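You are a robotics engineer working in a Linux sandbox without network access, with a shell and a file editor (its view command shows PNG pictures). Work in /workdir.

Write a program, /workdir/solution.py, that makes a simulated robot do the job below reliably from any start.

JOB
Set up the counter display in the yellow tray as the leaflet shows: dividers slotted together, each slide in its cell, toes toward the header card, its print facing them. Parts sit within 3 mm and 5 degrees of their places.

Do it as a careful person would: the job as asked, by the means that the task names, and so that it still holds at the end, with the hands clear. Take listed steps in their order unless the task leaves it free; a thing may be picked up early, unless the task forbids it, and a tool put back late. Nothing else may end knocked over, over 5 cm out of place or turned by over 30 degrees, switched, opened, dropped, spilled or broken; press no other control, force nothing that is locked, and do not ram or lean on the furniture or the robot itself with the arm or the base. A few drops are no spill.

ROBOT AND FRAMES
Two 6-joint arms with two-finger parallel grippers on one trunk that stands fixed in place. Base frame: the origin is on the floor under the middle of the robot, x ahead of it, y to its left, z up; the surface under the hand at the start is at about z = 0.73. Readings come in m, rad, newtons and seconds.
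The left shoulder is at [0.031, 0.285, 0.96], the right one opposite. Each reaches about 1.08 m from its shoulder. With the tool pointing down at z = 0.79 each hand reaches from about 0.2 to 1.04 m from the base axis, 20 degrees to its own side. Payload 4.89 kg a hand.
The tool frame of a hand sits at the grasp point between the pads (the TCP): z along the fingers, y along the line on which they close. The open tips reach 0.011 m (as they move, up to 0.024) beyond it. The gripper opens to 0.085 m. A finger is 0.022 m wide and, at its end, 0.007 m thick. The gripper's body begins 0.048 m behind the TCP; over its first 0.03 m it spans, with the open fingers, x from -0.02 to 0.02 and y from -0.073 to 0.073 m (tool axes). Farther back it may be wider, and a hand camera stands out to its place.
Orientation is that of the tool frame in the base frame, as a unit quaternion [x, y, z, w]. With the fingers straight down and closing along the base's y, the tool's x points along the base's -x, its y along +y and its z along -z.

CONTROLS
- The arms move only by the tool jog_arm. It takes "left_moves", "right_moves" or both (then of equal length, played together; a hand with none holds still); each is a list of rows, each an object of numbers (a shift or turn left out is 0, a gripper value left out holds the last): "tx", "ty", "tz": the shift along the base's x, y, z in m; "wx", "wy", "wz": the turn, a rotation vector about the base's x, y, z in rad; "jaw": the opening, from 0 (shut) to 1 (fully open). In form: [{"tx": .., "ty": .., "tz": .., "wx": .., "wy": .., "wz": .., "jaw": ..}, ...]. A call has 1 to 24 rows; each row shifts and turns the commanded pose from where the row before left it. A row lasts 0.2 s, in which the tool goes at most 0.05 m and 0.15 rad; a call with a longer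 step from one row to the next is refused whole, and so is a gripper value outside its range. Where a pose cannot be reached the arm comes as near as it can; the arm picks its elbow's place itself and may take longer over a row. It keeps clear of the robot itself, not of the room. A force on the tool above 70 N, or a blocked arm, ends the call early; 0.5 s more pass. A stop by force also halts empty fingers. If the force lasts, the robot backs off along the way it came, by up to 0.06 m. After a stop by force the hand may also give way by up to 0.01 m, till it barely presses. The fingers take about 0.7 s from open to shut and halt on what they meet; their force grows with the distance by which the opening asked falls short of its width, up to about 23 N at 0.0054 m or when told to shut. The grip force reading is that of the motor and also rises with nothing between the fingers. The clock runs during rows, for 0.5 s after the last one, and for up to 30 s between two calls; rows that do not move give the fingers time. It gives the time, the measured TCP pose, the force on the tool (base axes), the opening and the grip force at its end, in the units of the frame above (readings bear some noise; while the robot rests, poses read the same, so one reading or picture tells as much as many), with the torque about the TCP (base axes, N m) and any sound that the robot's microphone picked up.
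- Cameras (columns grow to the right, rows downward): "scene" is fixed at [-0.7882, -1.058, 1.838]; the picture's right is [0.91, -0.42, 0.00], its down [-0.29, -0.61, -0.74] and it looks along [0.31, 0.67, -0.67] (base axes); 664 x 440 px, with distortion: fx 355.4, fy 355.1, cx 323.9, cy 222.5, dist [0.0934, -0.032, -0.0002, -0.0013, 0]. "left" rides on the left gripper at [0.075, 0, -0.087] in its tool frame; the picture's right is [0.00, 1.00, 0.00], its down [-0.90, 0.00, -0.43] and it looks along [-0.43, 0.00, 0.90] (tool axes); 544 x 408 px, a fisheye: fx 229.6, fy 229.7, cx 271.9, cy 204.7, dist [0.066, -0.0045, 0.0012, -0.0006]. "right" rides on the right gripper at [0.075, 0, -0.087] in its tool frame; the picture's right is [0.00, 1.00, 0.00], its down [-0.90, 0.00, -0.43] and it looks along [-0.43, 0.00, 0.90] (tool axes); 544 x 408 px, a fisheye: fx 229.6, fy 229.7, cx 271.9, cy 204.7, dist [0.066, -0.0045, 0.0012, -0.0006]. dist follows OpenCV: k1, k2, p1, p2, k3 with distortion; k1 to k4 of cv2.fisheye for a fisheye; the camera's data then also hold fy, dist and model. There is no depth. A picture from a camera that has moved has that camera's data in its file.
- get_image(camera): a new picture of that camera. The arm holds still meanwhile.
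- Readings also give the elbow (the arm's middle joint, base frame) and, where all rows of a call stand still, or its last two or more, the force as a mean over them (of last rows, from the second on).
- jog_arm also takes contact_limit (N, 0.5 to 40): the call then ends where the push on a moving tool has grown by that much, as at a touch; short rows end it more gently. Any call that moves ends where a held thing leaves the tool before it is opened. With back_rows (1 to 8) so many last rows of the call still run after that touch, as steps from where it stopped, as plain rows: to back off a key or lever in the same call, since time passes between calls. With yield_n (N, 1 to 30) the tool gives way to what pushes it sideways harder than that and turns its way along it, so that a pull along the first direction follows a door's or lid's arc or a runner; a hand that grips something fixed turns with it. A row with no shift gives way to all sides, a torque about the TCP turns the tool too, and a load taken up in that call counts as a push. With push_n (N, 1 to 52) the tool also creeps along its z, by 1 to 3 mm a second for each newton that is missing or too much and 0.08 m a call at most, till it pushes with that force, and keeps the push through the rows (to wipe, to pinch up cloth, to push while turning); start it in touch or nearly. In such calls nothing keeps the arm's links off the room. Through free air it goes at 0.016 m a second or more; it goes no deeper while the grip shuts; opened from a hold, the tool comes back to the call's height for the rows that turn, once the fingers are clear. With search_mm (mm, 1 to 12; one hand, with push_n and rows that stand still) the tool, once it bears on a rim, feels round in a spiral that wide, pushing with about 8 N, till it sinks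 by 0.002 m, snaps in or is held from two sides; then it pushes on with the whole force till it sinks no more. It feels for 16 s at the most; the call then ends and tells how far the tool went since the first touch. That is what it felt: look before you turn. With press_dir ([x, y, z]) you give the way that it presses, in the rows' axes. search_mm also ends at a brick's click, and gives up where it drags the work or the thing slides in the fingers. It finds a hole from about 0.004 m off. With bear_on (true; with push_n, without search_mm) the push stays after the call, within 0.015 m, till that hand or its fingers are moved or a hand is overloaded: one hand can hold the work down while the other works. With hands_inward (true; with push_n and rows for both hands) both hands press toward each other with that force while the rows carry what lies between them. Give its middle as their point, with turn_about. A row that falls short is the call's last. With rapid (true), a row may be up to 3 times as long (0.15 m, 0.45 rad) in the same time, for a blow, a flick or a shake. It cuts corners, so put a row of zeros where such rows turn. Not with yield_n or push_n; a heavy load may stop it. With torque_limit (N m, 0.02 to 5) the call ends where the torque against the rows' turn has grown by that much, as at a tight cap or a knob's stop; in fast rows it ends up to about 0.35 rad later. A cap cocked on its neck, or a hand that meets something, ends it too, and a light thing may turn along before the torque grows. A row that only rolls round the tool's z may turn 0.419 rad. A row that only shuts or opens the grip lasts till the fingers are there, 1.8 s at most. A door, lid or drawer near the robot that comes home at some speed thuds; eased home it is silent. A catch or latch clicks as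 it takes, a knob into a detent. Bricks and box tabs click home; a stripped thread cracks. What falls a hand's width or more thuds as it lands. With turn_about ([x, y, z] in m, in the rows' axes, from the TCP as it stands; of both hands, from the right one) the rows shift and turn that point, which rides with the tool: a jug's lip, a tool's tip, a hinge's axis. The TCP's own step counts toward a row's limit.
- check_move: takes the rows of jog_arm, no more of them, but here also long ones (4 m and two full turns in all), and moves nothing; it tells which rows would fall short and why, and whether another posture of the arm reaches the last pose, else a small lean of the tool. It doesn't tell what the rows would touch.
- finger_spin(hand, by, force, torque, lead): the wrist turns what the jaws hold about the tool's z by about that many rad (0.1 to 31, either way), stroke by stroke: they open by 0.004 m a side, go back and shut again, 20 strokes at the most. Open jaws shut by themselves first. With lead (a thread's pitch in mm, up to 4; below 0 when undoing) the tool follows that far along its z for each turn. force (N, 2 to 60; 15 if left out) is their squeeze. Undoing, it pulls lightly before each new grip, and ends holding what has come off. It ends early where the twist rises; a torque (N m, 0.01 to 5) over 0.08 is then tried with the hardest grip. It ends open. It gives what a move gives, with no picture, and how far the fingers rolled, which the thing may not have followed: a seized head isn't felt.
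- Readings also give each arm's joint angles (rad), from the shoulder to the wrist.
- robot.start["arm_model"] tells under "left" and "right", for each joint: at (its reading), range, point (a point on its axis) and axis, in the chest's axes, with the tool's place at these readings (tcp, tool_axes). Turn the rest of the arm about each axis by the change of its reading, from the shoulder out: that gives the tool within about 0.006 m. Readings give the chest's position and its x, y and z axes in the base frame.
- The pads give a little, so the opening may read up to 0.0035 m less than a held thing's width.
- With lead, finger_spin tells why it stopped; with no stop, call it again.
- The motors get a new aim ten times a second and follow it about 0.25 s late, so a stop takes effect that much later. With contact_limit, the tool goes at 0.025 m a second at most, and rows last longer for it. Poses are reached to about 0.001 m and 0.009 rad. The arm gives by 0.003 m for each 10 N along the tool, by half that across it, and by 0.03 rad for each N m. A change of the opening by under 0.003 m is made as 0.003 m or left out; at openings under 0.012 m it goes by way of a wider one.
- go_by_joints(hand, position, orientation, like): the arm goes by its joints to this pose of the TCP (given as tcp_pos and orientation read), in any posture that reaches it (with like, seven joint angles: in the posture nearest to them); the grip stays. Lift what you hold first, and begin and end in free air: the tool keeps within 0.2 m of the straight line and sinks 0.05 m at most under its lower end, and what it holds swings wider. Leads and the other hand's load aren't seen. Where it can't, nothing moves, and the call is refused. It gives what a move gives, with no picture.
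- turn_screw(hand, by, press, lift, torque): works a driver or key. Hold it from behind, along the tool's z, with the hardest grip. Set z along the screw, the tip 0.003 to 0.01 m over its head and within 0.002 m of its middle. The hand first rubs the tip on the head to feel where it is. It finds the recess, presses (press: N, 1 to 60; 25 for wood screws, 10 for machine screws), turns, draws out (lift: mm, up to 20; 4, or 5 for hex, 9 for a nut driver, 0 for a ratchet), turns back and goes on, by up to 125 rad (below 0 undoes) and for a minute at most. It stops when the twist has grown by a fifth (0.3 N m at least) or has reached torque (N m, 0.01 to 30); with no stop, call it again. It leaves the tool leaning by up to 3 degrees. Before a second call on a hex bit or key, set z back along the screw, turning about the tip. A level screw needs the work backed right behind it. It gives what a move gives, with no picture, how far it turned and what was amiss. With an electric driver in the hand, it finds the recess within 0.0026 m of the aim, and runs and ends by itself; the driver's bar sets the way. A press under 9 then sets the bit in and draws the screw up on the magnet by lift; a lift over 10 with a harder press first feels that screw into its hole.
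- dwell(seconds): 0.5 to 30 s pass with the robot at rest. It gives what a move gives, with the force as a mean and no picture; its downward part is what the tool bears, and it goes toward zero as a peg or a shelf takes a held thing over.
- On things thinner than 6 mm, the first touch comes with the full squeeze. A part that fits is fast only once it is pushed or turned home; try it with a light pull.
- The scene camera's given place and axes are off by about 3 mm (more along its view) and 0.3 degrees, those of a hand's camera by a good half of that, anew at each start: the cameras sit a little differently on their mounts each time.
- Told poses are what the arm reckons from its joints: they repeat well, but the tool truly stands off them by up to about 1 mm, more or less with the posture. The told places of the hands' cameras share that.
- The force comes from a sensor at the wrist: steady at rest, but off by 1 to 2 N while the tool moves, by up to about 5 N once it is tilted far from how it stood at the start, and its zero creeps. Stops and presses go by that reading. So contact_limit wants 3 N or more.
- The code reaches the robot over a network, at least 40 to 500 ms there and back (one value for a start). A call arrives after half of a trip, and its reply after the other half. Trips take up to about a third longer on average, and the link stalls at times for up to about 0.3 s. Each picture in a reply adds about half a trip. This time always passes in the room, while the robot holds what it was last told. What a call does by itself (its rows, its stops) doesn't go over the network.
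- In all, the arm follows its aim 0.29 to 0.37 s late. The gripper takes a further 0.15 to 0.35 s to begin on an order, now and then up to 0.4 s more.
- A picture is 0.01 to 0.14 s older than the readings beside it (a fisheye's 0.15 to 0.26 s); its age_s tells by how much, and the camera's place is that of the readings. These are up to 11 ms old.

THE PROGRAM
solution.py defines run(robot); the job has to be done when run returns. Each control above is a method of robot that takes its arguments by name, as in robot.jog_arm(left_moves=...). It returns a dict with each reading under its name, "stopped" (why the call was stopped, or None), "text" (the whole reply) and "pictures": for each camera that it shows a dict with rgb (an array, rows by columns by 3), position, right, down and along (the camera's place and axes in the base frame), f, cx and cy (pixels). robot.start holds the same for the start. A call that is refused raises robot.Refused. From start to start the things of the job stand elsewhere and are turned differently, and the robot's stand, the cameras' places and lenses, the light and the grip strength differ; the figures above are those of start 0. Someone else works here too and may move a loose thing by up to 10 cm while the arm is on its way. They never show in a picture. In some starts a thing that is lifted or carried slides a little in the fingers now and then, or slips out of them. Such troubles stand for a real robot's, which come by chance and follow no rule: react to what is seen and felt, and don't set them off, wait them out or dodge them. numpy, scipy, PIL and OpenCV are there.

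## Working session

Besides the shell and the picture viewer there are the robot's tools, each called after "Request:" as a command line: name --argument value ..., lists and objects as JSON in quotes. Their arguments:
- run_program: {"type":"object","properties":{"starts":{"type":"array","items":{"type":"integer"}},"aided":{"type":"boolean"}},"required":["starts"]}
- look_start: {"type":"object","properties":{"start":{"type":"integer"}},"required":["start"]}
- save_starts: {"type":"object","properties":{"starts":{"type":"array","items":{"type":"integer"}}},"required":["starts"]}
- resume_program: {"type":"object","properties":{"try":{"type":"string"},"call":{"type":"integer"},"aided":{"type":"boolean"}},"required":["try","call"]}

Start 0 reads:
time: 0.0
left_tcp_pos: [0.5308, 0.1815, 1.0461]
left_orientation: [0.0, 1.0, 0.001, 0.0]
left_contact_force: [0.0, 0.0, 0.0]
left_torque: [0.0, 0.0, 0.0]
left_grip_width: 0.0851
left_finger_force: 0.0
left_joint angles: [0.213, 0.072, 0.0, 1.745, 1.817, 1.573, 0.213]
left_elbow: [0.0879, 0.4069, 1.384]
right_tcp_pos: [0.6775, -0.3942, 0.9761]
right_orientation: [-0.002, 1.0, 0.0, 0.001]
right_contact_force: [0.0, 0.0, 0.0]
right_torque: [0.0, 0.0, 0.0]
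right_grip_width: 0.0851
right_finger_force: 0.1
right_joint angles: [-0.178, 0.332, 0.0, 1.614, 1.948, 1.569, -0.18]
right_elbow: [0.197, -0.438, 1.3622]
chest position: [0.0001, -0.0, 0.9599]
chest axes: [[1.0, 0.0, 0.0], [0.0, 1.0, 0.0], [0.0, 0.0, 1.0]]
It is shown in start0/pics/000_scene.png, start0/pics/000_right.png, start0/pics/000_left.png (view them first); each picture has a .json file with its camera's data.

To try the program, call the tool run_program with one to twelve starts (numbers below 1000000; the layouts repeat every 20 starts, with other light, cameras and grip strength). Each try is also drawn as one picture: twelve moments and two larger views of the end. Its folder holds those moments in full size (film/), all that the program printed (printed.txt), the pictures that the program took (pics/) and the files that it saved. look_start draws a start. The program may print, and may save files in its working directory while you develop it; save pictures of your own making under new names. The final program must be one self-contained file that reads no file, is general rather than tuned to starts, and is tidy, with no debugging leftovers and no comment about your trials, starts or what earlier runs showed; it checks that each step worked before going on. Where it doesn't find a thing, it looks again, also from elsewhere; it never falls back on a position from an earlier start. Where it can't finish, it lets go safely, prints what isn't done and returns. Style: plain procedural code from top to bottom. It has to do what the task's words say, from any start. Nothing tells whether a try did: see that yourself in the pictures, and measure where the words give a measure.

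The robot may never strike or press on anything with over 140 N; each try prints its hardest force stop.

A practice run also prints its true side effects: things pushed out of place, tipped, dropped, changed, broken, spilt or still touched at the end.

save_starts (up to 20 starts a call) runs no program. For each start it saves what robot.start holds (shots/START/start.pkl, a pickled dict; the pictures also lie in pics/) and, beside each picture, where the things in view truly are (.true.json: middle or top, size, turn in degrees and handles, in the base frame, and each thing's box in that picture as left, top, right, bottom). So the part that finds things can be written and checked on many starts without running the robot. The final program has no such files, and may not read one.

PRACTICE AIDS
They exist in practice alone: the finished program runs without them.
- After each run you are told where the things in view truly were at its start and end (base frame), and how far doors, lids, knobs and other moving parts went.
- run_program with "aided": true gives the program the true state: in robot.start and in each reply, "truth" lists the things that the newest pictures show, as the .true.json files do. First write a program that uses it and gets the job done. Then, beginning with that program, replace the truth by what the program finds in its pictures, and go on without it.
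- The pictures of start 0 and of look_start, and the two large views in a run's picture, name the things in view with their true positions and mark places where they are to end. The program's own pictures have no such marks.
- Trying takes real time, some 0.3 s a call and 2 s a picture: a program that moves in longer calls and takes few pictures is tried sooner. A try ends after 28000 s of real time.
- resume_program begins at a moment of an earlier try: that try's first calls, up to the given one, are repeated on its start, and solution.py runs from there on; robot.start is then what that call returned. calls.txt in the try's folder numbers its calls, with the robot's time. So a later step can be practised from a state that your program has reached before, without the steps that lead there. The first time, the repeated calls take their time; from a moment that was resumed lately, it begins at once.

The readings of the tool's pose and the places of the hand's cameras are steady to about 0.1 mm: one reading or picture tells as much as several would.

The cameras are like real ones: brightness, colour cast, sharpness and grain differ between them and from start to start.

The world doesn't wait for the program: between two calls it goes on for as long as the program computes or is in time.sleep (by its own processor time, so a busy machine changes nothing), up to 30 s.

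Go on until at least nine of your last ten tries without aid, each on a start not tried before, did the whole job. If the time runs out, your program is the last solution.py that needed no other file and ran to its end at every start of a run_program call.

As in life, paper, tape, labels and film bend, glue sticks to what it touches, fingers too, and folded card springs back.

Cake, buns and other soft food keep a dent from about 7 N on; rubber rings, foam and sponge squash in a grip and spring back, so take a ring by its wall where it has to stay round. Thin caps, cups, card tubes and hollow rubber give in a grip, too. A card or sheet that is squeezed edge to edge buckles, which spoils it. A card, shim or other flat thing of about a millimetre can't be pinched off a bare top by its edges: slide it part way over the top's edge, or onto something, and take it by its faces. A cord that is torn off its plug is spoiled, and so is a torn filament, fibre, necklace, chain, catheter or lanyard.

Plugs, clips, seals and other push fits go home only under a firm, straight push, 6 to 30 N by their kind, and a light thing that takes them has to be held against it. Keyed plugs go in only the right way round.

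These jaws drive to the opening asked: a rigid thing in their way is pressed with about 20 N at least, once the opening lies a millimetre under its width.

```bash
cd /workdir; ls -laR . | head -50; cat start0/pics/*.json
```

```text
.:
total 16
drwxr-xr-x  4 agent agent 4096 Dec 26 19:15 .
drwxr-xr-x 22 root  root  4096 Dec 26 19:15 ..
drwxr-xr-x  2 agent agent 4096 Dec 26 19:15 pics
drwxr-xr-x  3 agent agent 4096 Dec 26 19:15 start0

./pics:
total 8
drwxr-xr-x 2 agent agent 4096 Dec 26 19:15 .
drwxr-xr-x 4 agent agent 4096 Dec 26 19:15 ..

./start0:
total 12
drwxr-xr-x 3 agent agent 4096 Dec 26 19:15 .
drwxr-xr-x 4 agent agent 4096 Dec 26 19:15 ..
drwxr-xr-x 2 agent agent 4096 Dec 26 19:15 pics

./start0/pics:
total 1164
drwxr-xr-x 2 agent agent   4096 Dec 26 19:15 .
drwxr-xr-x 3 agent agent   4096 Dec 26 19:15 ..
-rw-r--r-- 1 agent agent    270 Jan  1  1970 000_left.json
-rw-r--r-- 1 agent agent 371978 Jan  1  1970 000_left.png
-rw-r--r-- 1 agent agent    270 Jan  1  1970 000_right.json
-rw-r--r-- 1 agent agent 325989 Jan  1  1970 000_right.png
-rw-r--r-- 1 agent agent    277 Jan  1  1970 000_scene.json
-rw-r--r-- 1 agent agent 467263 Jan  1  1970 000_scene.png
{"position": [0.4564, 0.1809, 1.1338], "right": [0.0002, 1.0, -0.0], "down": [0.9028, -0.0002, 0.4299], "along": [0.4299, -0.0001, -0.9028], "f": 229.6, "cx": 271.9, "cy": 204.7, "fy": 229.7, "dist": [0.066, -0.0045, 0.0012, -0.0006], "model": "fisheye", "age_s": 0.193}{"position": [0.602, -0.3941, 1.0632], "right": [-0.0032, 1.0, -0.0002], "down": [0.9023, 0.0029, 0.431], "along": [0.431, 0.0011, -0.9023], "f": 229.6, "cx": 271.9, "cy": 204.7, "fy": 229.7, "dist": [0.066, -0.0045, 0.0012, -0.0006], "model": "fisheye", "age_s": 0.214}{"position": [-0.7882, -1.058, 1.838], "right": [0.9059, -0.4236, 0.0], "down":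 [-0.2851, -0.6098, -0.7395], "along": [0.3132, 0.6699, -0.6731], "f": 355.4, "cx": 323.9, "cy": 222.5, "fy": 355.1, "dist": [0.0934, -0.032, -0.0002, -0.0013, 0], "model": "radial", "age_s": 0.031}
```

View /workdir/start0/pics/000_scene.png

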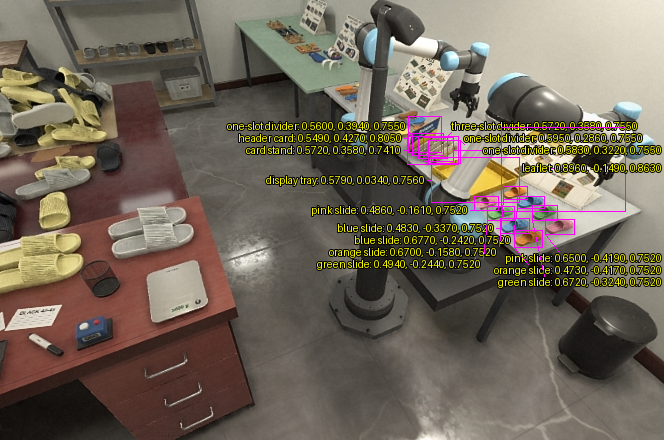

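View /workdir/start0/pics/000_right.png

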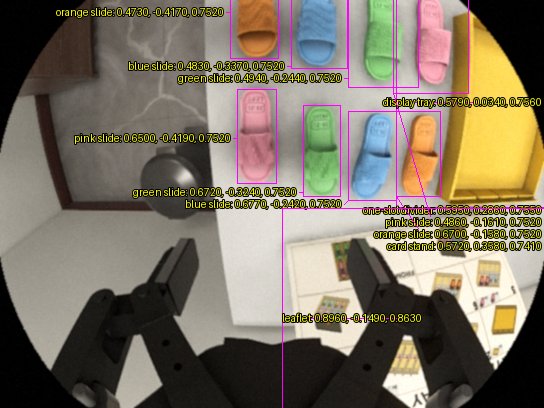

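View /workdir/start0/pics/000_left.png

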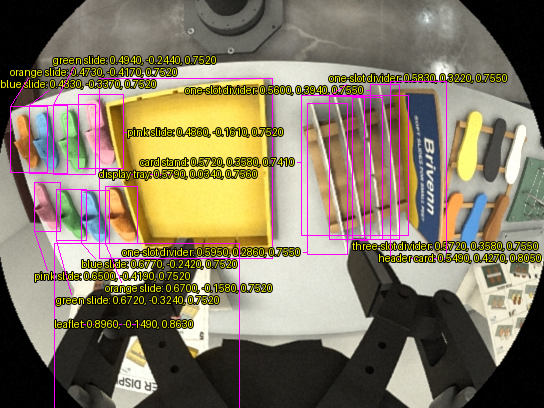

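Request:
save_starts --starts '[0,1,2,3,4,5,6,7,8,9,10,11,12,13,14,15,16,17,18,19]'

```text
shots/0: start.pkl, pics/000_scene.true.json, pics/000_right.true.json, pics/000_left.true.json
shots/1: start.pkl, pics/000_scene.true.json, pics/000_right.true.json, pics/000_left.true.json
shots/2: start.pkl, pics/000_scene.true.json, pics/000_right.true.json, pics/000_left.true.json
shots/3: start.pkl, pics/000_scene.true.json, pics/000_right.true.json, pics/000_left.true.json
shots/4: start.pkl, pics/000_scene.true.json, pics/000_right.true.json, pics/000_left.true.json
shots/5: start.pkl, pics/000_scene.true.json, pics/000_right.true.json, pics/000_left.true.json
shots/6: start.pkl, pics/000_scene.true.json, pics/000_right.true.json, pics/000_left.true.json
shots/7: start.pkl, pics/000_scene.true.json, pics/000_right.true.json, pics/000_left.true.json
shots/8: start.pkl, pics/000_scene.true.json, pics/000_right.true.json, pics/000_left.true.json
shots/9: start.pkl, pics/000_scene.true.json, pics/000_right.true.json, pics/000_left.true.json
shots/10: start.pkl, pics/000_scene.true.json, pics/000_right.true.json, pics/000_left.true.json
shots/11: start.pkl, pics/000_scene.true.json, pics/000_right.true.json, pics/000_left.true.json
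shots/12: start.pkl, pics/000_scene.true.json, pics/000_right.true.json, pics/000_left.true.json
shots/13: start.pkl, pics/000_scene.true.json, pics/000_right.true.json, pics/000_left.true.json
shots/14: start.pkl, pics/000_scene.true.json, pics/000_right.true.json, pics/000_left.true.json
shots/15: start.pkl, pics/000_scene.true.json, pics/000_right.true.json, pics/000_left.true.json
shots/16: start.pkl, pics/000_scene.true.json, pics/000_right.true.json, pics/000_left.true.json
shots/17: start.pkl, pics/000_scene.true.json, pics/000_right.true.json, pics/000_left.true.json
shots/18: start.pkl, pics/000_scene.true.json, pics/000_right.true.json, pics/000_left.true.json
shots/19: start.pkl, pics/000_scene.true.json, pics/000_right.true.json, pics/000_left.true.json
```

Request:
look_start --start 1

```text
time: 0.0
left_tcp_pos: [0.6973, 0.2841, 0.9838]
left_orientation: [0.0, 1.0, 0.0, 0.0]
left_contact_force: [0.0, 0.0, 0.0]
left_torque: [0.0, 0.0, 0.0]
left_grip_width: 0.0851
left_finger_force: 0.0
left_joint angles: [0.002, 0.401, 0.0, 1.496, 1.897, 1.571, 0.002]
left_elbow: [0.2259, 0.413, 1.351]
right_tcp_pos: [0.62, -0.349, 1.0674]
right_orientation: [0.001, 1.0, 0.0, 0.0]
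right_contact_force: [0.0, 0.0, 0.0]
right_torque: [0.0, 0.0, 0.0]
right_grip_width: 0.0851
right_finger_force: 0.0
right_joint angles: [-0.113, 0.148, 0.0, 1.604, 1.754, 1.571, -0.112]
right_elbow: [0.123, -0.42, 1.3801]
chest position: [-0.0002, -0.0001, 0.96]
chest axes: [[1.0, -0.0002, 0.0], [0.0002, 1.0, 0.0], [0.0, 0.0, 1.0]]
pictures: runs/002_start1/pics/000_scene.png, runs/002_start1/pics/000_right.png, runs/002_start1/pics/000_left.png
```

```bash
cd /workdir; ls -R shots/0; cat shots/0/pics/*.true.json; python3 -c "
import pickle
d=pickle.load(open('shots/0/start.pkl','rb'))
for k,v in d.items():
    if k!='pictures': print(k, v)
print({k:{a:(b.shape if hasattr(b,'shape') else b) for a,b in v.items()} for k,v in d['pictures'].items()})
"; nproc; free -g; python3 -c "import cv2,scipy,numpy;print(cv2.__version__,scipy.__version__,numpy.__version__)"; pip list 2>/dev/null
```

```text
shots/0:
pics
start.pkl

shots/0/pics:
000_left.json
000_left.png
000_left.true.json
000_right.json
000_right.png
000_right.true.json
000_scene.json
000_scene.png
000_scene.true.json
{"time_s": 0.0, "things": [{"name": "display tray", "centre": [0.579, 0.034, 0.756], "size": [0.279, 0.307, 0.052], "yaw": -88.0, "tilt": 0, "foot_top_z": [0.73, 0.782], "box": [99, 78, 272, 258]}, {"name": "three-slot divider", "centre": [0.572, 0.358, 0.755], "size": [0.272, 0.003, 0.034], "yaw": 18.0, "tilt": 0, "foot_top_z": [0.738, 0.772], "box": [352, 97, 382, 239]}, {"name": "one-slot divider", "centre": [0.56, 0.394, 0.755], "size": [0.296, 0.003, 0.034], "yaw": 18.0, "tilt": 0, "foot_top_z": [0.738, 0.772], "box": [370, 84, 399, 239]}, {"name": "one-slot divider", "centre": [0.583, 0.322, 0.755], "size": [0.296, 0.003, 0.034], "yaw": 18.0, "tilt": 0, "foot_top_z": [0.738, 0.772], "box": [329,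 96, 364, 239]}, {"name": "one-slot divider", "centre": [0.595, 0.286, 0.755], "size": [0.296, 0.003, 0.034], "yaw": 18.0, "tilt": 0, "foot_top_z": [0.738, 0.772], "box": [307, 103, 347, 254]}, {"name": "header card", "centre": [0.549, 0.427, 0.805], "size": [0.27, 0.003, 0.135], "yaw": 18.0, "tilt": 3, "foot_top_z": [0.738, 0.873], "box": [390, 81, 446, 258]}, {"name": "blue slide", "centre": [0.677, -0.242, 0.752], "size": [0.053, 0.134, 0.044], "yaw": -93.0, "tilt": 0, "foot_top_z": [0.73, 0.774], "box": [81, 190, 109, 243]}, {"name": "blue slide", "centre": [0.483, -0.337, 0.752], "size": [0.053, 0.134, 0.044], "yaw": -92.0, "tilt": 0, "foot_top_z": [0.73, 0.774], "box": [29, 105, 67, 173]}, {"name": "pink slide", "centre": [0.65, -0.419, 0.752], "size": [0.053, 0.134, 0.044], "yaw": -90.0, "tilt": 0, "foot_top_z": [0.73, 0.774], "box": [34, 182, 60, 231]}, {"name": "pink slide", "centre": [0.486, -0.161, 0.752], "size": [0.053, 0.134, 0.044], "yaw": -85.0, "tilt": 0, "foot_top_z": [0.73, 0.774], "box": [78, 94, 123, 168]}, {"name": "orange slide", "centre": [0.473, -0.417, 0.752], "size": [0.053, 0.134, 0.044], "yaw": -86.0, "tilt": 0, "foot_top_z": [0.73, 0.774], "box": [10, 106, 47, 172]}, {"name": "orange slide", "centre": [0.67, -0.158, 0.752], "size": [0.053, 0.134, 0.044], "yaw": -87.0, "tilt": 0, "foot_top_z": [0.73, 0.774], "box": [105, 186, 137, 243]}, {"name": "green slide", "centre": [0.494, -0.244, 0.752], "size": [0.053, 0.134, 0.044], "yaw": -88.0, "tilt": 0, "foot_top_z": [0.73, 0.774], "box": [53, 104, 95, 174]}, {"name": "green slide", "centre": [0.672, -0.324, 0.752], "size": [0.053, 0.134, 0.044], "yaw": -84.0, "tilt": 0, "foot_top_z": [0.73, 0.774], "box": [56, 189, 86, 240]}, {"name": "card stand", "centre": [0.572, 0.358, 0.741], "size": [0.192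, 0.22, 0.022], "yaw": -72.0, "tilt": 0, "foot_top_z": [0.73, 0.752], "box": [301, 95, 408, 235]}, {"name": "leaflet", "centre": [0.896, -0.149, 0.863], "size": [0.42, 0.193, 0.265], "yaw": -81.0, "tilt": 0, "foot_top_z": [0.73, 0.995], "box": [54, 243, 239, 409]}]}{"time_s": 0.0, "things": [{"name": "display tray", "centre": [0.579, 0.034, 0.756], "size": [0.279, 0.307, 0.052], "yaw": -88.0, "tilt": 0, "foot_top_z": [0.73, 0.782], "box": [396, -18, 553, 207]}, {"name": "three-slot divider", "centre": [0.572, 0.358, 0.755], "size": [0.272, 0.003, 0.034], "yaw": 18.0, "tilt": 0, "foot_top_z": [0.738, 0.772]}, {"name": "one-slot divider", "centre": [0.56, 0.394, 0.755], "size": [0.296, 0.003, 0.034], "yaw": 18.0, "tilt": 0, "foot_top_z": [0.738, 0.772]}, {"name": "one-slot divider", "centre": [0.583, 0.322, 0.755], "size": [0.296, 0.003, 0.034], "yaw": 18.0, "tilt": 0, "foot_top_z": [0.738, 0.772]}, {"name": "one-slot divider", "centre": [0.595, 0.286, 0.755], "size": [0.296, 0.003, 0.034], "yaw": 18.0, "tilt": 0, "foot_top_z": [0.738, 0.772], "box": [549, 186, 553, 201]}, {"name": "header card", "centre": [0.549, 0.427, 0.805], "size": [0.27, 0.003, 0.135], "yaw": 18.0, "tilt": 3, "foot_top_z": [0.738, 0.873]}, {"name": "blue slide", "centre": [0.677, -0.242, 0.752], "size": [0.053, 0.134, 0.044], "yaw": -93.0, "tilt": 0, "foot_top_z": [0.73, 0.774], "box": [348, 111, 396, 200]}, {"name": "blue slide", "centre": [0.483, -0.337, 0.752], "size": [0.053, 0.134, 0.044], "yaw": -92.0, "tilt": 0, "foot_top_z": [0.73, 0.774], "box": [291, -30, 347, 68]}, {"name": "pink slide", "centre": [0.65, -0.419, 0.752], "size": [0.053, 0.134, 0.044], "yaw": -90.0, "tilt": 0, "foot_top_z": [0.73, 0.774], "box": [237, 89, 276, 183]}, {"name": "pink slide", "centre": [0.486, -0.161, 0.752], "size":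 [0.053, 0.134, 0.044], "yaw": -85.0, "tilt": 0, "foot_top_z": [0.73, 0.774], "box": [393, -14, 468, 93]}, {"name": "orange slide", "centre": [0.473, -0.417, 0.752], "size": [0.053, 0.134, 0.044], "yaw": -86.0, "tilt": 0, "foot_top_z": [0.73, 0.774], "box": [230, -37, 278, 58]}, {"name": "orange slide", "centre": [0.67, -0.158, 0.752], "size": [0.053, 0.134, 0.044], "yaw": -87.0, "tilt": 0, "foot_top_z": [0.73, 0.774], "box": [396, 111, 440, 196]}, {"name": "green slide", "centre": [0.494, -0.244, 0.752], "size": [0.053, 0.134, 0.044], "yaw": -88.0, "tilt": 0, "foot_top_z": [0.73, 0.774], "box": [348, -18, 418, 87]}, {"name": "green slide", "centre": [0.672, -0.324, 0.752], "size": [0.053, 0.134, 0.044], "yaw": -84.0, "tilt": 0, "foot_top_z": [0.73, 0.774], "box": [303, 105, 340, 196]}, {"name": "card stand", "centre": [0.572, 0.358, 0.741], "size": [0.192, 0.22, 0.022], "yaw": -72.0, "tilt": 0, "foot_top_z": [0.73, 0.752], "box": [544, 156, 552, 188]}, {"name": "leaflet", "centre": [0.896, -0.149, 0.863], "size": [0.42, 0.193, 0.265], "yaw": -81.0, "tilt": 0, "foot_top_z": [0.73, 0.995], "box": [282, 208, 553, 431]}]}{"time_s": 0.0, "things": [{"name": "display tray", "centre": [0.579, 0.034, 0.756], "size": [0.279, 0.307, 0.052], "yaw": -88.0, "tilt": 0, "foot_top_z": [0.73, 0.782], "box": [431, 157, 519, 202]}, {"name": "three-slot divider", "centre": [0.572, 0.358, 0.755], "size": [0.272, 0.003, 0.034], "yaw": 18.0, "tilt": 0, "foot_top_z": [0.738, 0.772], "box": [418, 136, 447, 158]}, {"name": "one-slot divider", "centre": [0.56, 0.394, 0.755], "size": [0.296, 0.003, 0.034], "yaw": 18.0, "tilt": 0, "foot_top_z": [0.738, 0.772], "box": [412, 133, 443, 155]}, {"name": "one-slot divider", "centre": [0.583, 0.322, 0.755], "size": [0.296, 0.003, 0.034], "yaw": 18.0, "tilt":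 0, "foot_top_z": [0.738, 0.772], "box": [423, 137, 453, 161]}, {"name": "one-slot divider", "centre": [0.595, 0.286, 0.755], "size": [0.296, 0.003, 0.034], "yaw": 18.0, "tilt": 0, "foot_top_z": [0.738, 0.772], "box": [428, 140, 460, 163]}, {"name": "header card", "centre": [0.549, 0.427, 0.805], "size": [0.27, 0.003, 0.135], "yaw": 18.0, "tilt": 3, "foot_top_z": [0.738, 0.873], "box": [408, 116, 441, 152]}, {"name": "blue slide", "centre": [0.677, -0.242, 0.752], "size": [0.053, 0.134, 0.044], "yaw": -93.0, "tilt": 0, "foot_top_z": [0.73, 0.774], "box": [517, 196, 544, 208]}, {"name": "blue slide", "centre": [0.483, -0.337, 0.752], "size": [0.053, 0.134, 0.044], "yaw": -92.0, "tilt": 0, "foot_top_z": [0.73, 0.774], "box": [500, 218, 529, 233]}, {"name": "pink slide", "centre": [0.65, -0.419, 0.752], "size": [0.053, 0.134, 0.044], "yaw": -90.0, "tilt": 0, "foot_top_z": [0.73, 0.774], "box": [545, 219, 574, 234]}, {"name": "pink slide", "centre": [0.486, -0.161, 0.752], "size": [0.053, 0.134, 0.044], "yaw": -85.0, "tilt": 0, "foot_top_z": [0.73, 0.774], "box": [474, 196, 498, 210]}, {"name": "orange slide", "centre": [0.473, -0.417, 0.752], "size": [0.053, 0.134, 0.044], "yaw": -86.0, "tilt": 0, "foot_top_z": [0.73, 0.774], "box": [514, 230, 542, 247]}, {"name": "orange slide", "centre": [0.67, -0.158, 0.752], "size": [0.053, 0.134, 0.044], "yaw": -87.0, "tilt": 0, "foot_top_z": [0.73, 0.774], "box": [503, 186, 527, 199]}, {"name": "green slide", "centre": [0.494, -0.244, 0.752], "size": [0.053, 0.134, 0.044], "yaw": -88.0, "tilt": 0, "foot_top_z": [0.73, 0.774], "box": [487, 206, 514, 220]}, {"name": "green slide", "centre": [0.672, -0.324, 0.752], "size": [0.053, 0.134, 0.044], "yaw": -84.0, "tilt": 0, "foot_top_z": [0.73, 0.774], "box": [532, 205, 557, 220]}, {"name":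 "card stand", "centre": [0.572, 0.358, 0.741], "size": [0.192, 0.22, 0.022], "yaw": -72.0, "tilt": 0, "foot_top_z": [0.73, 0.752], "box": [407, 136, 458, 164]}, {"name": "leaflet", "centre": [0.896, -0.149, 0.863], "size": [0.42, 0.193, 0.265], "yaw": -81.0, "tilt": 0, "foot_top_z": [0.73, 0.995], "box": [501, 127, 625, 211]}]}stopped None
text time: 0.0
left_tcp_pos: [0.5308, 0.1815, 1.0461]
left_orientation: [0.0, 1.0, 0.001, 0.0]
left_contact_force: [0.0, 0.0, 0.0]
left_torque: [0.0, 0.0, 0.0]
left_grip_width: 0.0851
left_finger_force: 0.0
left_joint angles: [0.213, 0.072, 0.0, 1.745, 1.817, 1.573, 0.213]
left_elbow: [0.0879, 0.4069, 1.384]
right_tcp_pos: [0.6775, -0.3942, 0.9761]
right_orientation: [-0.002, 1.0, 0.0, 0.001]
right_contact_force: [0.0, 0.0, 0.0]
right_torque: [0.0, 0.0, 0.0]
right_grip_width: 0.0851
right_finger_force: 0.1
right_joint angles: [-0.178, 0.332, 0.0, 1.614, 1.948, 1.569, -0.18]
right_elbow: [0.197, -0.438, 1.3622]
chest position: [0.0001, -0.0, 0.9599]
chest axes: [[1.0, 0.0, 0.0], [0.0, 1.0, 0.0], [0.0, 0.0, 1.0]]
time 0.0
left_tcp_pos [0.5308, 0.1815, 1.0461]
left_orientation [0.0, 1.0, 0.001, 0.0]
left_contact_force [0.0, 0.0, 0.0]
left_torque [0.0, 0.0, 0.0]
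left_grip_width 0.0851
left_finger_force 0.0
left_joint angles [0.213, 0.072, 0.0, 1.745, 1.817, 1.573, 0.213]
left_elbow [0.0879, 0.4069, 1.384]
right_tcp_pos [0.6775, -0.3942, 0.9761]
right_orientation [-0.002, 1.0, 0.0, 0.001]
right_contact_force [0.0, 0.0, 0.0]
right_torque [0.0, 0.0, 0.0]
right_grip_width 0.0851
right_finger_force 0.1
right_joint angles [-0.178, 0.332, 0.0, 1.614, 1.948, 1.569, -0.18]
right_elbow [0.197, -0.438, 1.3622]
chest position [0.0001, -0.0, 0.9599]
chest axes [[1.0, 0.0, 0.0], [0.0, 1.0, 0.0], [0.0, 0.0, 1.0]]
arm_model {'left': {'at': [0.21258, 0.07208, 0.0, 1.74533, 1.81654, 1.57167, 0.21223], 'range': [[-2.96706, 2.96706], [-1.65806, 1.95477], [0.0, 0.0], [0.03491, 2.86234], [-1.15192, 4.76475], [-2.96706, 2.96706], [-3.05433, 3.05433]], 'point': [[0.06, 0.42, 0.0], [0.0309, 0.2851, 0.0], [0.0309, 0.2851, 0.0], [0.0884, 0.4067, 0.4239], [0.46, 0.3265, 0.3282], [0.4332, 0.2023, 0.3282], [0.5309, 0.1814, 0.2282]], 'axis': [[0.0, 0.0, -1.0], [0.211, 0.9775, 0.0], [0.0, 0.0, 0.0], [0.211, 0.9775, 0.0], [-0.211, -0.9775, 0.0], [0.9775, -0.211, -0.0008], [0.0006, -0.0011, 1.0]], 'slides': [False, False, False, False, False, False, False], 'tcp': [0.5308, 0.1815, 0.0861], 'tool_axes': [[-1.0, 0.0005, 0.0006], [0.0005, 1.0, 0.0011], [-0.0006, 0.0011, -1.0]]}, 'right': {'at': [-0.17733, 0.33179, 0.0, 1.61513, 1.94761, 1.56992, -0.18012], 'range': [[-2.96706, 2.96706], [-1.65806, 1.95477], [0.0, 0.0], [0.03491, 2.86234], [-1.15192, 4.76475], [-2.96706, 2.96706], [-3.05433, 3.05433]], 'point': [[0.06, -0.42, 0.0], [0.0843, -0.2842, 0.0], [0.0843, -0.2842, 0.0], [0.1975, -0.4375, 0.4018], [0.5564, -0.5019, 0.2578], [0.5788, -0.3768, 0.2578], [0.6773, -0.3944, 0.1579]], 'axis': [[0.0, 0.0, 1.0], [0.1764, 0.9843, 0.0], [0.0, 0.0, 0.0], [0.1764, 0.9843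, 0.0], [-0.1764, -0.9843, 0.0], [-0.9843, 0.1764, -0.0007], [0.0009, 0.0008, -1.0]], 'slides': [False, False, False, False, False, False, False], 'tcp': [0.6774, -0.3943, 0.0159], 'tool_axes': [[-1.0, -0.0029, -0.0009], [-0.0029, 1.0, 0.0008], [0.0009, 0.0008, -1.0]]}}
{'scene': {'position': (3,), 'right': (3,), 'down': (3,), 'along': (3,), 'f': 355.4, 'cx': 323.9, 'cy': 222.5, 'fy': 355.1, 'dist': (5,), 'model': 'radial', 'age_s': 0.031, 'rgb': (440, 664, 3)}, 'right': {'position': (3,), 'right': (3,), 'down': (3,), 'along': (3,), 'f': 229.6, 'cx': 271.9, 'cy': 204.7, 'fy': 229.7, 'dist': (4,), 'model': 'fisheye', 'age_s': 0.214, 'rgb': (408, 544, 3)}, 'left': {'position': (3,), 'right': (3,), 'down': (3,), 'along': (3,), 'f': 229.6, 'cx': 271.9, 'cy': 204.7, 'fy': 229.7, 'dist': (4,), 'model': 'fisheye', 'age_s': 0.193, 'rgb': (408, 544, 3)}}
2
               total        used        free      shared  buff/cache   available
Mem:               3           0           3           0           0           3
Swap:              0           0           0
4.12.0 1.16.1 2.3.5
```

View /workdir/runs/002_start1/pics/000_scene.png

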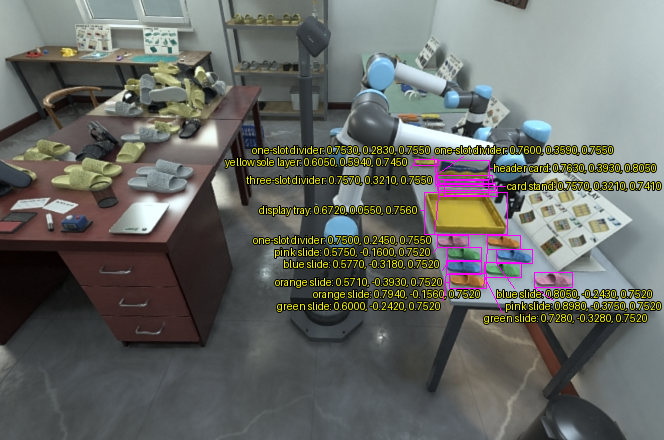

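```bash
cd /workdir; cat > tab.py <<'E'
import json,pickle
for s in range(20):
    T={}
    for c in ('scene','left','right'):
        for t in json.load(open(f'shots/{s}/pics/000_{c}.true.json'))['things']:
            T[(t['name'],tuple(t['centre']))]=t
    d=pickle.load(open(f'shots/{s}/start.pkl','rb'))
    print('==',s,d['left_tcp_pos'],d['right_tcp_pos'],d['pictures']['scene']['position'], d['chest position'])
    for t in T.values():
        print('   ',t['name'],t['centre'],t['size'],t['yaw'],t['tilt'], {k:v for k,v in t.items() if k not in ('name','centre','size','yaw','tilt','box','foot_top_z')} or '')
E
python3 tab.py | head -190
```

```text
== 0 [0.5308, 0.1815, 1.0461] [0.6775, -0.3942, 0.9761] [-0.7882 -1.058   1.838 ] [0.0001, -0.0, 0.9599]
    display tray [0.579, 0.034, 0.756] [0.279, 0.307, 0.052] -88.0 0 
    three-slot divider [0.572, 0.358, 0.755] [0.272, 0.003, 0.034] 18.0 0 
    one-slot divider [0.56, 0.394, 0.755] [0.296, 0.003, 0.034] 18.0 0 
    one-slot divider [0.583, 0.322, 0.755] [0.296, 0.003, 0.034] 18.0 0 
    one-slot divider [0.595, 0.286, 0.755] [0.296, 0.003, 0.034] 18.0 0 
    header card [0.549, 0.427, 0.805] [0.27, 0.003, 0.135] 18.0 3 
    blue slide [0.677, -0.242, 0.752] [0.053, 0.134, 0.044] -93.0 0 
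    blue slide [0.483, -0.337, 0.752] [0.053, 0.134, 0.044] -92.0 0 
    pink slide [0.65, -0.419, 0.752] [0.053, 0.134, 0.044] -90.0 0 
    pink slide [0.486, -0.161, 0.752] [0.053, 0.134, 0.044] -85.0 0 
    orange slide [0.473, -0.417, 0.752] [0.053, 0.134, 0.044] -86.0 0 
    orange slide [0.67, -0.158, 0.752] [0.053, 0.134, 0.044] -87.0 0 
    green slide [0.494, -0.244, 0.752] [0.053, 0.134, 0.044] -88.0 0 
    green slide [0.672, -0.324, 0.752] [0.053, 0.134, 0.044] -84.0 0 
    card stand [0.572, 0.358, 0.741] [0.192, 0.22, 0.022] -72.0 0 
    leaflet [0.896, -0.149, 0.863] [0.42, 0.193, 0.265] -81.0 0 
== 1 [0.6973, 0.2841, 0.9838] [0.62, -0.349, 1.0674] [ 0.0381 -1.3339  1.763 ] [-0.0002, -0.0001, 0.96]
    display tray [0.672, 0.055, 0.756] [0.279, 0.307, 0.052] -91.0 0 
    three-slot divider [0.757, 0.321, 0.755] [0.272, 0.003, 0.034] -5.0 0 
    one-slot divider [0.76, 0.359, 0.755] [0.296, 0.003, 0.034] -5.0 0 
    one-slot divider [0.753, 0.283, 0.755] [0.296, 0.003, 0.034] -5.0 0 
    one-slot divider [0.75, 0.245, 0.755] [0.296, 0.003, 0.034] -5.0 0 
    header card [0.763, 0.393, 0.805] [0.27, 0.003, 0.135] -5.0 3 
    blue slide [0.805, -0.243, 0.752] [0.053, 0.134, 0.044] -95.0 0 
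    blue slide [0.577, -0.318, 0.752] [0.053, 0.134, 0.044] -93.0 0 
    pink slide [0.898, -0.375, 0.752] [0.053, 0.134, 0.044] -82.0 0 
    pink slide [0.575, -0.16, 0.752] [0.053, 0.134, 0.044] -83.0 0 
    orange slide [0.571, -0.393, 0.752] [0.053, 0.134, 0.044] -92.0 0 
    orange slide [0.794, -0.156, 0.752] [0.053, 0.134, 0.044] -97.0 0 
    green slide [0.6, -0.242, 0.752] [0.053, 0.134, 0.044] -93.0 0 
    green slide [0.728, -0.328, 0.752] [0.053, 0.134, 0.044] -92.0 0 
    card stand [0.757, 0.321, 0.741] [0.192, 0.22, 0.022] -95.0 0 
    yellow sole layer [0.605, 0.594, 0.745] [0.059, 0.149, 0.006] -90.0 0 
== 2 [0.7255, 0.2947, 0.9842] [0.5763, -0.269, 1.0648] [-0.5422 -1.2183  2.2371] [-0.0002, 0.0, 0.9601]
    display tray [0.775, -0.012, 0.756] [0.279, 0.307, 0.052] -91.0 0 
    three-slot divider [0.796, 0.304, 0.755] [0.272, 0.003, 0.034] 27.0 0 
    one-slot divider [0.779, 0.337, 0.755] [0.296, 0.003, 0.034] 27.0 0 
    one-slot divider [0.814, 0.27, 0.755] [0.296, 0.003, 0.034] 27.0 0 
    one-slot divider [0.831, 0.236, 0.755] [0.296, 0.003, 0.034] 27.0 0 
    header card [0.763, 0.368, 0.805] [0.27, 0.003, 0.135] 27.0 3 
    blue slide [0.86, -0.285, 0.752] [0.053, 0.134, 0.044] -88.0 0 
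    blue slide [0.675, -0.372, 0.752] [0.053, 0.134, 0.044] -84.0 0 
    pink slide [0.867, -0.465, 0.752] [0.053, 0.134, 0.044] -97.0 0 
    pink slide [0.707, -0.202, 0.752] [0.053, 0.134, 0.044] -88.0 0 
    orange slide [0.702, -0.476, 0.752] [0.053, 0.134, 0.044] -103.0 0 
    orange slide [0.912, -0.207, 0.752] [0.053, 0.134, 0.044] -90.0 0 
    green slide [0.69, -0.286, 0.752] [0.053, 0.134, 0.044] -95.0 0 
    green slide [0.903, -0.376, 0.752] [0.053, 0.134, 0.044] -80.0 0 
    card stand [0.796, 0.304, 0.741] [0.192, 0.22, 0.022] -63.0 0 
    yellow sole layer [0.705, 0.544, 0.745] [0.059, 0.149, 0.006] -90.0 0 
== 3 [0.5528, 0.0927, 1.0483] [0.5688, -0.3586, 1.0642] [-0.2388 -1.3267  2.3459] [-0.0, 0.0001, 0.96]
    display tray [0.673, -0.068, 0.756] [0.279, 0.307, 0.052] -89.0 0 
    three-slot divider [0.811, 0.216, 0.755] [0.272, 0.003, 0.034] 14.0 0 
    one-slot divider [0.802, 0.253, 0.755] [0.296, 0.003, 0.034] 14.0 0 
    one-slot divider [0.82, 0.179, 0.755] [0.296, 0.003, 0.034] 14.0 0 
    one-slot divider [0.829, 0.143, 0.755] [0.296, 0.003, 0.034] 14.0 0 
    header card [0.794, 0.287, 0.805] [0.27, 0.003, 0.135] 14.0 3 
    blue slide [0.786, -0.336, 0.752] [0.053, 0.134, 0.044] -85.0 0 
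    blue slide [0.588, -0.421, 0.752] [0.053, 0.134, 0.044] -96.0 0 
    pink slide [0.838, -0.524, 0.752] [0.053, 0.134, 0.044] -90.0 0 
    pink slide [0.599, -0.263, 0.752] [0.053, 0.134, 0.044] -84.0 0 
    orange slide [0.574, -0.516, 0.752] [0.053, 0.134, 0.044] -95.0 0 
    orange slide [0.769, -0.256, 0.752] [0.053, 0.134, 0.044] -93.0 0 
    green slide [0.609, -0.342, 0.752] [0.053, 0.134, 0.044] -88.0 0 
    green slide [0.804, -0.416, 0.752] [0.053, 0.134, 0.044] -86.0 0 
    card stand [0.811, 0.216, 0.741] [0.192, 0.22, 0.022] -76.0 0 
== 4 [0.6446, 0.4563, 1.0011] [0.606, -0.1433, 0.999] [-0.4191 -1.1968  1.6972] [-0.0001, -0.0002, 0.96]
    display tray [0.582, 0.162, 0.756] [0.279, 0.307, 0.052] -93.0 0 
    three-slot divider [0.658, 0.462, 0.755] [0.272, 0.003, 0.034] 24.0 0 
    one-slot divider [0.643, 0.497, 0.755] [0.296, 0.003, 0.034] 24.0 0 
    one-slot divider [0.674, 0.428, 0.755] [0.296, 0.003, 0.034] 24.0 0 
    one-slot divider [0.69, 0.393, 0.755] [0.296, 0.003, 0.034] 24.0 0 
    header card [0.628, 0.529, 0.805] [0.27, 0.003, 0.135] 24.0 3 
    blue slide [0.675, -0.126, 0.752] [0.053, 0.134, 0.044] -85.0 0 
    blue slide [0.488, -0.224, 0.752] [0.053, 0.134, 0.044] -86.0 0 
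    pink slide [0.707, -0.313, 0.752] [0.053, 0.134, 0.044] -104.0 0 
    pink slide [0.479, -0.047, 0.752] [0.053, 0.134, 0.044] -76.0 0 
    orange slide [0.536, -0.33, 0.752] [0.053, 0.134, 0.044] -99.0 0 
    orange slide [0.664, -0.04, 0.752] [0.053, 0.134, 0.044] -92.0 0 
    green slide [0.493, -0.145, 0.752] [0.053, 0.134, 0.044] -85.0 0 
    green slide [0.668, -0.224, 0.752] [0.053, 0.134, 0.044] -89.0 0 
    card stand [0.658, 0.462, 0.741] [0.192, 0.22, 0.022] -66.0 0 
    orange sole layer [0.685, 0.694, 0.745] [0.059, 0.149, 0.006] -90.0 0 
== 5 [0.5942, 0.2575, 0.9772] [0.5148, -0.2215, 1.0309] [ 0.2683 -1.2151  1.7568] [-0.0002, -0.0002, 0.96]
    display tray [0.72, 0.154, 0.756] [0.279, 0.307, 0.052] 93.0 0 
    three-slot divider [0.853, 0.429, 0.755] [0.272, 0.003, 0.034] 1.0 0 
    one-slot divider [0.852, 0.467, 0.755] [0.296, 0.003, 0.034] 1.0 0 
    one-slot divider [0.854, 0.391, 0.755] [0.296, 0.003, 0.034] 1.0 0 
    one-slot divider [0.855, 0.353, 0.755] [0.296, 0.003, 0.034] 1.0 0 
    header card [0.851, 0.502, 0.805] [0.27, 0.003, 0.135] 1.0 3 
    blue slide [0.81, -0.138, 0.752] [0.053, 0.134, 0.044] -97.0 0 
    blue slide [0.627, -0.223, 0.752] [0.053, 0.134, 0.044] -95.0 0 
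    pink slide [0.836, -0.308, 0.752] [0.053, 0.134, 0.044] -89.0 0 
    pink slide [0.634, -0.044, 0.752] [0.053, 0.134, 0.044] -95.0 0 
    orange slide [0.651, -0.326, 0.752] [0.053, 0.134, 0.044] -77.0 0 
    orange slide [0.818, -0.046, 0.752] [0.053, 0.134, 0.044] -96.0 0 
    green slide [0.656, -0.124, 0.752] [0.053, 0.134, 0.044] -91.0 0 
    green slide [0.851, -0.225, 0.752] [0.053, 0.134, 0.044] -83.0 0 
    card stand [0.853, 0.429, 0.741] [0.192, 0.22, 0.022] -89.0 0 
== 6 [0.5418, 0.1429, 1.0017] [0.5223, -0.2034, 1.0321] [-0.9361 -0.8114  1.8636] [-0.0001, -0.0, 0.9599]
    display tray [0.773, 0.041, 0.756] [0.279, 0.307, 0.052] -85.0 0 
    three-slot divider [0.762, 0.364, 0.755] [0.272, 0.003, 0.034] -7.0 0 
    one-slot divider [0.767, 0.402, 0.755] [0.296, 0.003, 0.034] -7.0 0 
    one-slot divider [0.757, 0.326, 0.755] [0.296, 0.003, 0.034] -7.0 0 
    one-slot divider [0.752, 0.289, 0.755] [0.296, 0.003, 0.034] -7.0 0 
    header card [0.771, 0.436, 0.805] [0.27, 0.003, 0.135] -7.0 3 
    blue slide [0.857, -0.247, 0.752] [0.053, 0.134, 0.044] -84.0 0 
    blue slide [0.684, -0.322, 0.752] [0.053, 0.134, 0.044] -84.0 0 
    pink slide [0.915, -0.448, 0.752] [0.053, 0.134, 0.044] 83.0 0 
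    pink slide [0.696, -0.157, 0.752] [0.053, 0.134, 0.044] -87.0 0 
    orange slide [0.696, -0.408, 0.752] [0.053, 0.134, 0.044] -85.0 0 
    orange slide [0.87, -0.158, 0.752] [0.053, 0.134, 0.044] -87.0 0 
    green slide [0.696, -0.234, 0.752] [0.053, 0.134, 0.044] -88.0 0 
    green slide [0.858, -0.347, 0.752] [0.053, 0.134, 0.044] -90.0 0 
    card stand [0.762, 0.364, 0.741] [0.192, 0.22, 0.022] -97.0 0 
== 7 [0.5302, 0.1829, 1.0648] [0.5841, -0.4052, 0.9823] [-0.0938 -1.335   2.3016] [-0.0001, 0.0001, 0.96]
    display tray [0.705, 0.001, 0.756] [0.279, 0.307, 0.052] -82.0 0 
    three-slot divider [0.695, 0.291, 0.755] [0.272, 0.003, 0.034] 8.0 0 
    one-slot divider [0.69, 0.329, 0.755] [0.296, 0.003, 0.034] 8.0 0 
    one-slot divider [0.701, 0.254, 0.755] [0.296, 0.003, 0.034] 8.0 0 
    one-slot divider [0.706, 0.216, 0.755] [0.296, 0.003, 0.034] 8.0 0 
    header card [0.686, 0.364, 0.805] [0.27, 0.003, 0.135] 8.0 3 
    blue slide [0.79, -0.298, 0.752] [0.053, 0.134, 0.044] -89.0 0 
    blue slide [0.617, -0.377, 0.752] [0.053, 0.134, 0.044] -89.0 0 
    pink slide [0.794, -0.468, 0.752] [0.053, 0.134, 0.044] 80.0 0 
    pink slide [0.597, -0.202, 0.752] [0.053, 0.134, 0.044] -88.0 0 
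    orange slide [0.602, -0.472, 0.752] [0.053, 0.134, 0.044] -95.0 0 
    orange slide [0.755, -0.209, 0.752] [0.053, 0.134, 0.044] -94.0 0 
    green slide [0.592, -0.286, 0.752] [0.053, 0.134, 0.044] -95.0 0 
    green slide [0.801, -0.371, 0.752] [0.053, 0.134, 0.044] -91.0 0 
    card stand [0.695, 0.291, 0.741] [0.192, 0.22, 0.022] -82.0 0 
== 8 [0.5918, 0.1251, 0.9982] [0.5673, -0.3266, 1.0725] [-0.7003 -1.1761  1.8277] [-0.0, -0.0002, 0.9602]
    display tray [0.74, -0.013, 0.756] [0.279, 0.307, 0.052] -92.0 0 
    three-slot divider [0.863, 0.279, 0.755] [0.272, 0.003, 0.034] -15.0 0 
    one-slot divider [0.873, 0.316, 0.755] [0.296, 0.003, 0.034] -15.0 0 
    one-slot divider [0.853, 0.243, 0.755] [0.296, 0.003, 0.034] -15.0 0 
    one-slot divider [0.843, 0.206, 0.755] [0.296, 0.003, 0.034] -15.0 0 
    header card [0.882, 0.35, 0.805] [0.27, 0.003, 0.135] -15.0 3 
    blue slide [0.817, -0.289, 0.752] [0.053, 0.134, 0.044] -86.0 0 
    blue slide [0.624, -0.373, 0.752] [0.053, 0.134, 0.044] -91.0 0 
    pink slide [0.941, -0.466, 0.752] [0.053, 0.134, 0.044] -85.0 0 
    pink slide [0.637, -0.216, 0.752] [0.053, 0.134, 0.044] -89.0 0 
    orange slide [0.691, -0.49, 0.752] [0.053, 0.134, 0.044] 120.0 0 
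    orange slide [0.794, -0.202, 0.752] [0.053, 0.134, 0.044] -89.0 0 
    green slide [0.648, -0.291, 0.752] [0.053, 0.134, 0.044] -91.0 0 
    green slide [0.804, -0.366, 0.752] [0.053, 0.134, 0.044] -94.0 0 
    card stand [0.863, 0.279, 0.741] [0.192, 0.22, 0.022] -105.0 0 
== 9 [0.6403, 0.2451, 0.9785] [0.6295, -0.3922, 1.0265] [ 0.1058 -1.5252  2.1512] [-0.0002, -0.0, 0.9601]
    display tray [0.705, -0.006, 0.756] [0.279, 0.307, 0.052] -93.0 0 
    three-slot divider [0.768, 0.305, 0.755] [0.272, 0.003, 0.034] -12.0 0 
    one-slot divider [0.776, 0.342, 0.755] [0.296, 0.003, 0.034] -12.0 0 
    one-slot divider [0.76, 0.268, 0.755] [0.296, 0.003, 0.034] -12.0 0 
    one-slot divider [0.752, 0.23, 0.755] [0.296, 0.003, 0.034] -12.0 0 
    header card [0.783, 0.376, 0.805] [0.27, 0.003, 0.135] -12.0 3 
    blue slide [0.777, -0.291, 0.752] [0.053, 0.134, 0.044] -97.0 0 
    blue slide [0.639, -0.385, 0.752] [0.053, 0.134, 0.044] -77.0 0 
    pink slide [0.778, -0.503, 0.752] [0.053, 0.134, 0.044] 86.0 0 
    pink slide [0.615, -0.203, 0.752] [0.053, 0.134, 0.044] -90.0 0 
    orange slide [0.571, -0.487, 0.752] [0.053, 0.134, 0.044] 106.0 0 
    orange slide [0.77, -0.208, 0.752] [0.053, 0.134, 0.044] -87.0 0 
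    green slide [0.621, -0.298, 0.752] [0.053, 0.134, 0.044] -89.0 0 
    green slide [0.891, -0.414, 0.752] [0.053, 0.134, 0.044] 102.0 0 
    card stand [0.768, 0.305, 0.741] [0.192, 0.22, 0.022] -102.0 0 
    yellow sole layer [0.605, 0.544, 0.745] [0.059, 0.149, 0.006] -90.0 0 
== 10 [0.6341, 0.2499, 1.024] [0.6923, -0.269, 0.999] [ 0.1338 -1.1034  1.9243] [-0.0, -0.0002, 0.9599]
    display tray [0.727, 0.135, 0.756] [0.279, 0.307, 0.052] -89.0 0 
    three-slot divider [0.729, 0.417, 0.755] [0.272, 0.003, 0.034] -16.0 0 
    one-slot divider [0.739, 0.453, 0.755] [0.296, 0.003, 0.034] -16.0 0 
    one-slot divider [0.718, 0.38, 0.755] [0.296, 0.003, 0.034] -16.0 0 
    one-slot divider [0.708, 0.344, 0.755] [0.296, 0.003, 0.034] -16.0 0 
    header card [0.749, 0.487, 0.805] [0.27, 0.003, 0.135] -16.0 3 
    blue slide [0.832, -0.189, 0.752] [0.053, 0.134, 0.044] -94.0 0 
    blue slide [0.659, -0.29, 0.752] [0.053, 0.134, 0.044] -79.0 0 
    pink slide [0.842, -0.404, 0.752] [0.053, 0.134, 0.044] 112.0 0 
    pink slide [0.649, -0.104, 0.752] [0.053, 0.134, 0.044] -101.0 0 
    orange slide [0.626, -0.387, 0.752] [0.053, 0.134, 0.044] 82.0 0 
    orange slide [0.816, -0.096, 0.752] [0.053, 0.134, 0.044] -85.0 0 
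    green slide [0.645, -0.19, 0.752] [0.053, 0.134, 0.044] -86.0 0 
    green slide [0.839, -0.272, 0.752] [0.053, 0.134, 0.044] -95.0 0 
    card stand [0.729, 0.417, 0.741] [0.192, 0.22, 0.022] -106.0 0 
== 11 [0.551, 0.1041, 1.0159] [0.6531, -0.425, 0.996] [-0.0199  0.8682  2.1145] [0.0002, 0.0, 0.9601]
    display tray [0.624, -0.012, 0.756] [0.279, 0.307, 0.052] -89.0 0 
    three-slot divider [0.733, 0.276, 0.755] [0.272, 0.003, 0.034] 17.0 0 
    one-slot divider [0.722, 0.313, 0.755] [0.296, 0.003, 0.034] 17.0 0 
    one-slot divider [0.744, 0.24, 0.755] [0.296, 0.003, 0.034] 17.0 0 
    one-slot divider [0.755, 0.204, 0.755] [0.296, 0.003, 0.034] 17.0 0 
    header card [0.712, 0.346, 0.805] [0.27, 0.003, 0.135] 17.0 3 
    blue slide [0.713, -0.299, 0.752] [0.053, 0.134, 0.044] -95.0 0 
    blue slide [0.556, -0.386, 0.752] [0.053, 0.134, 0.044] -88.0 0 
```

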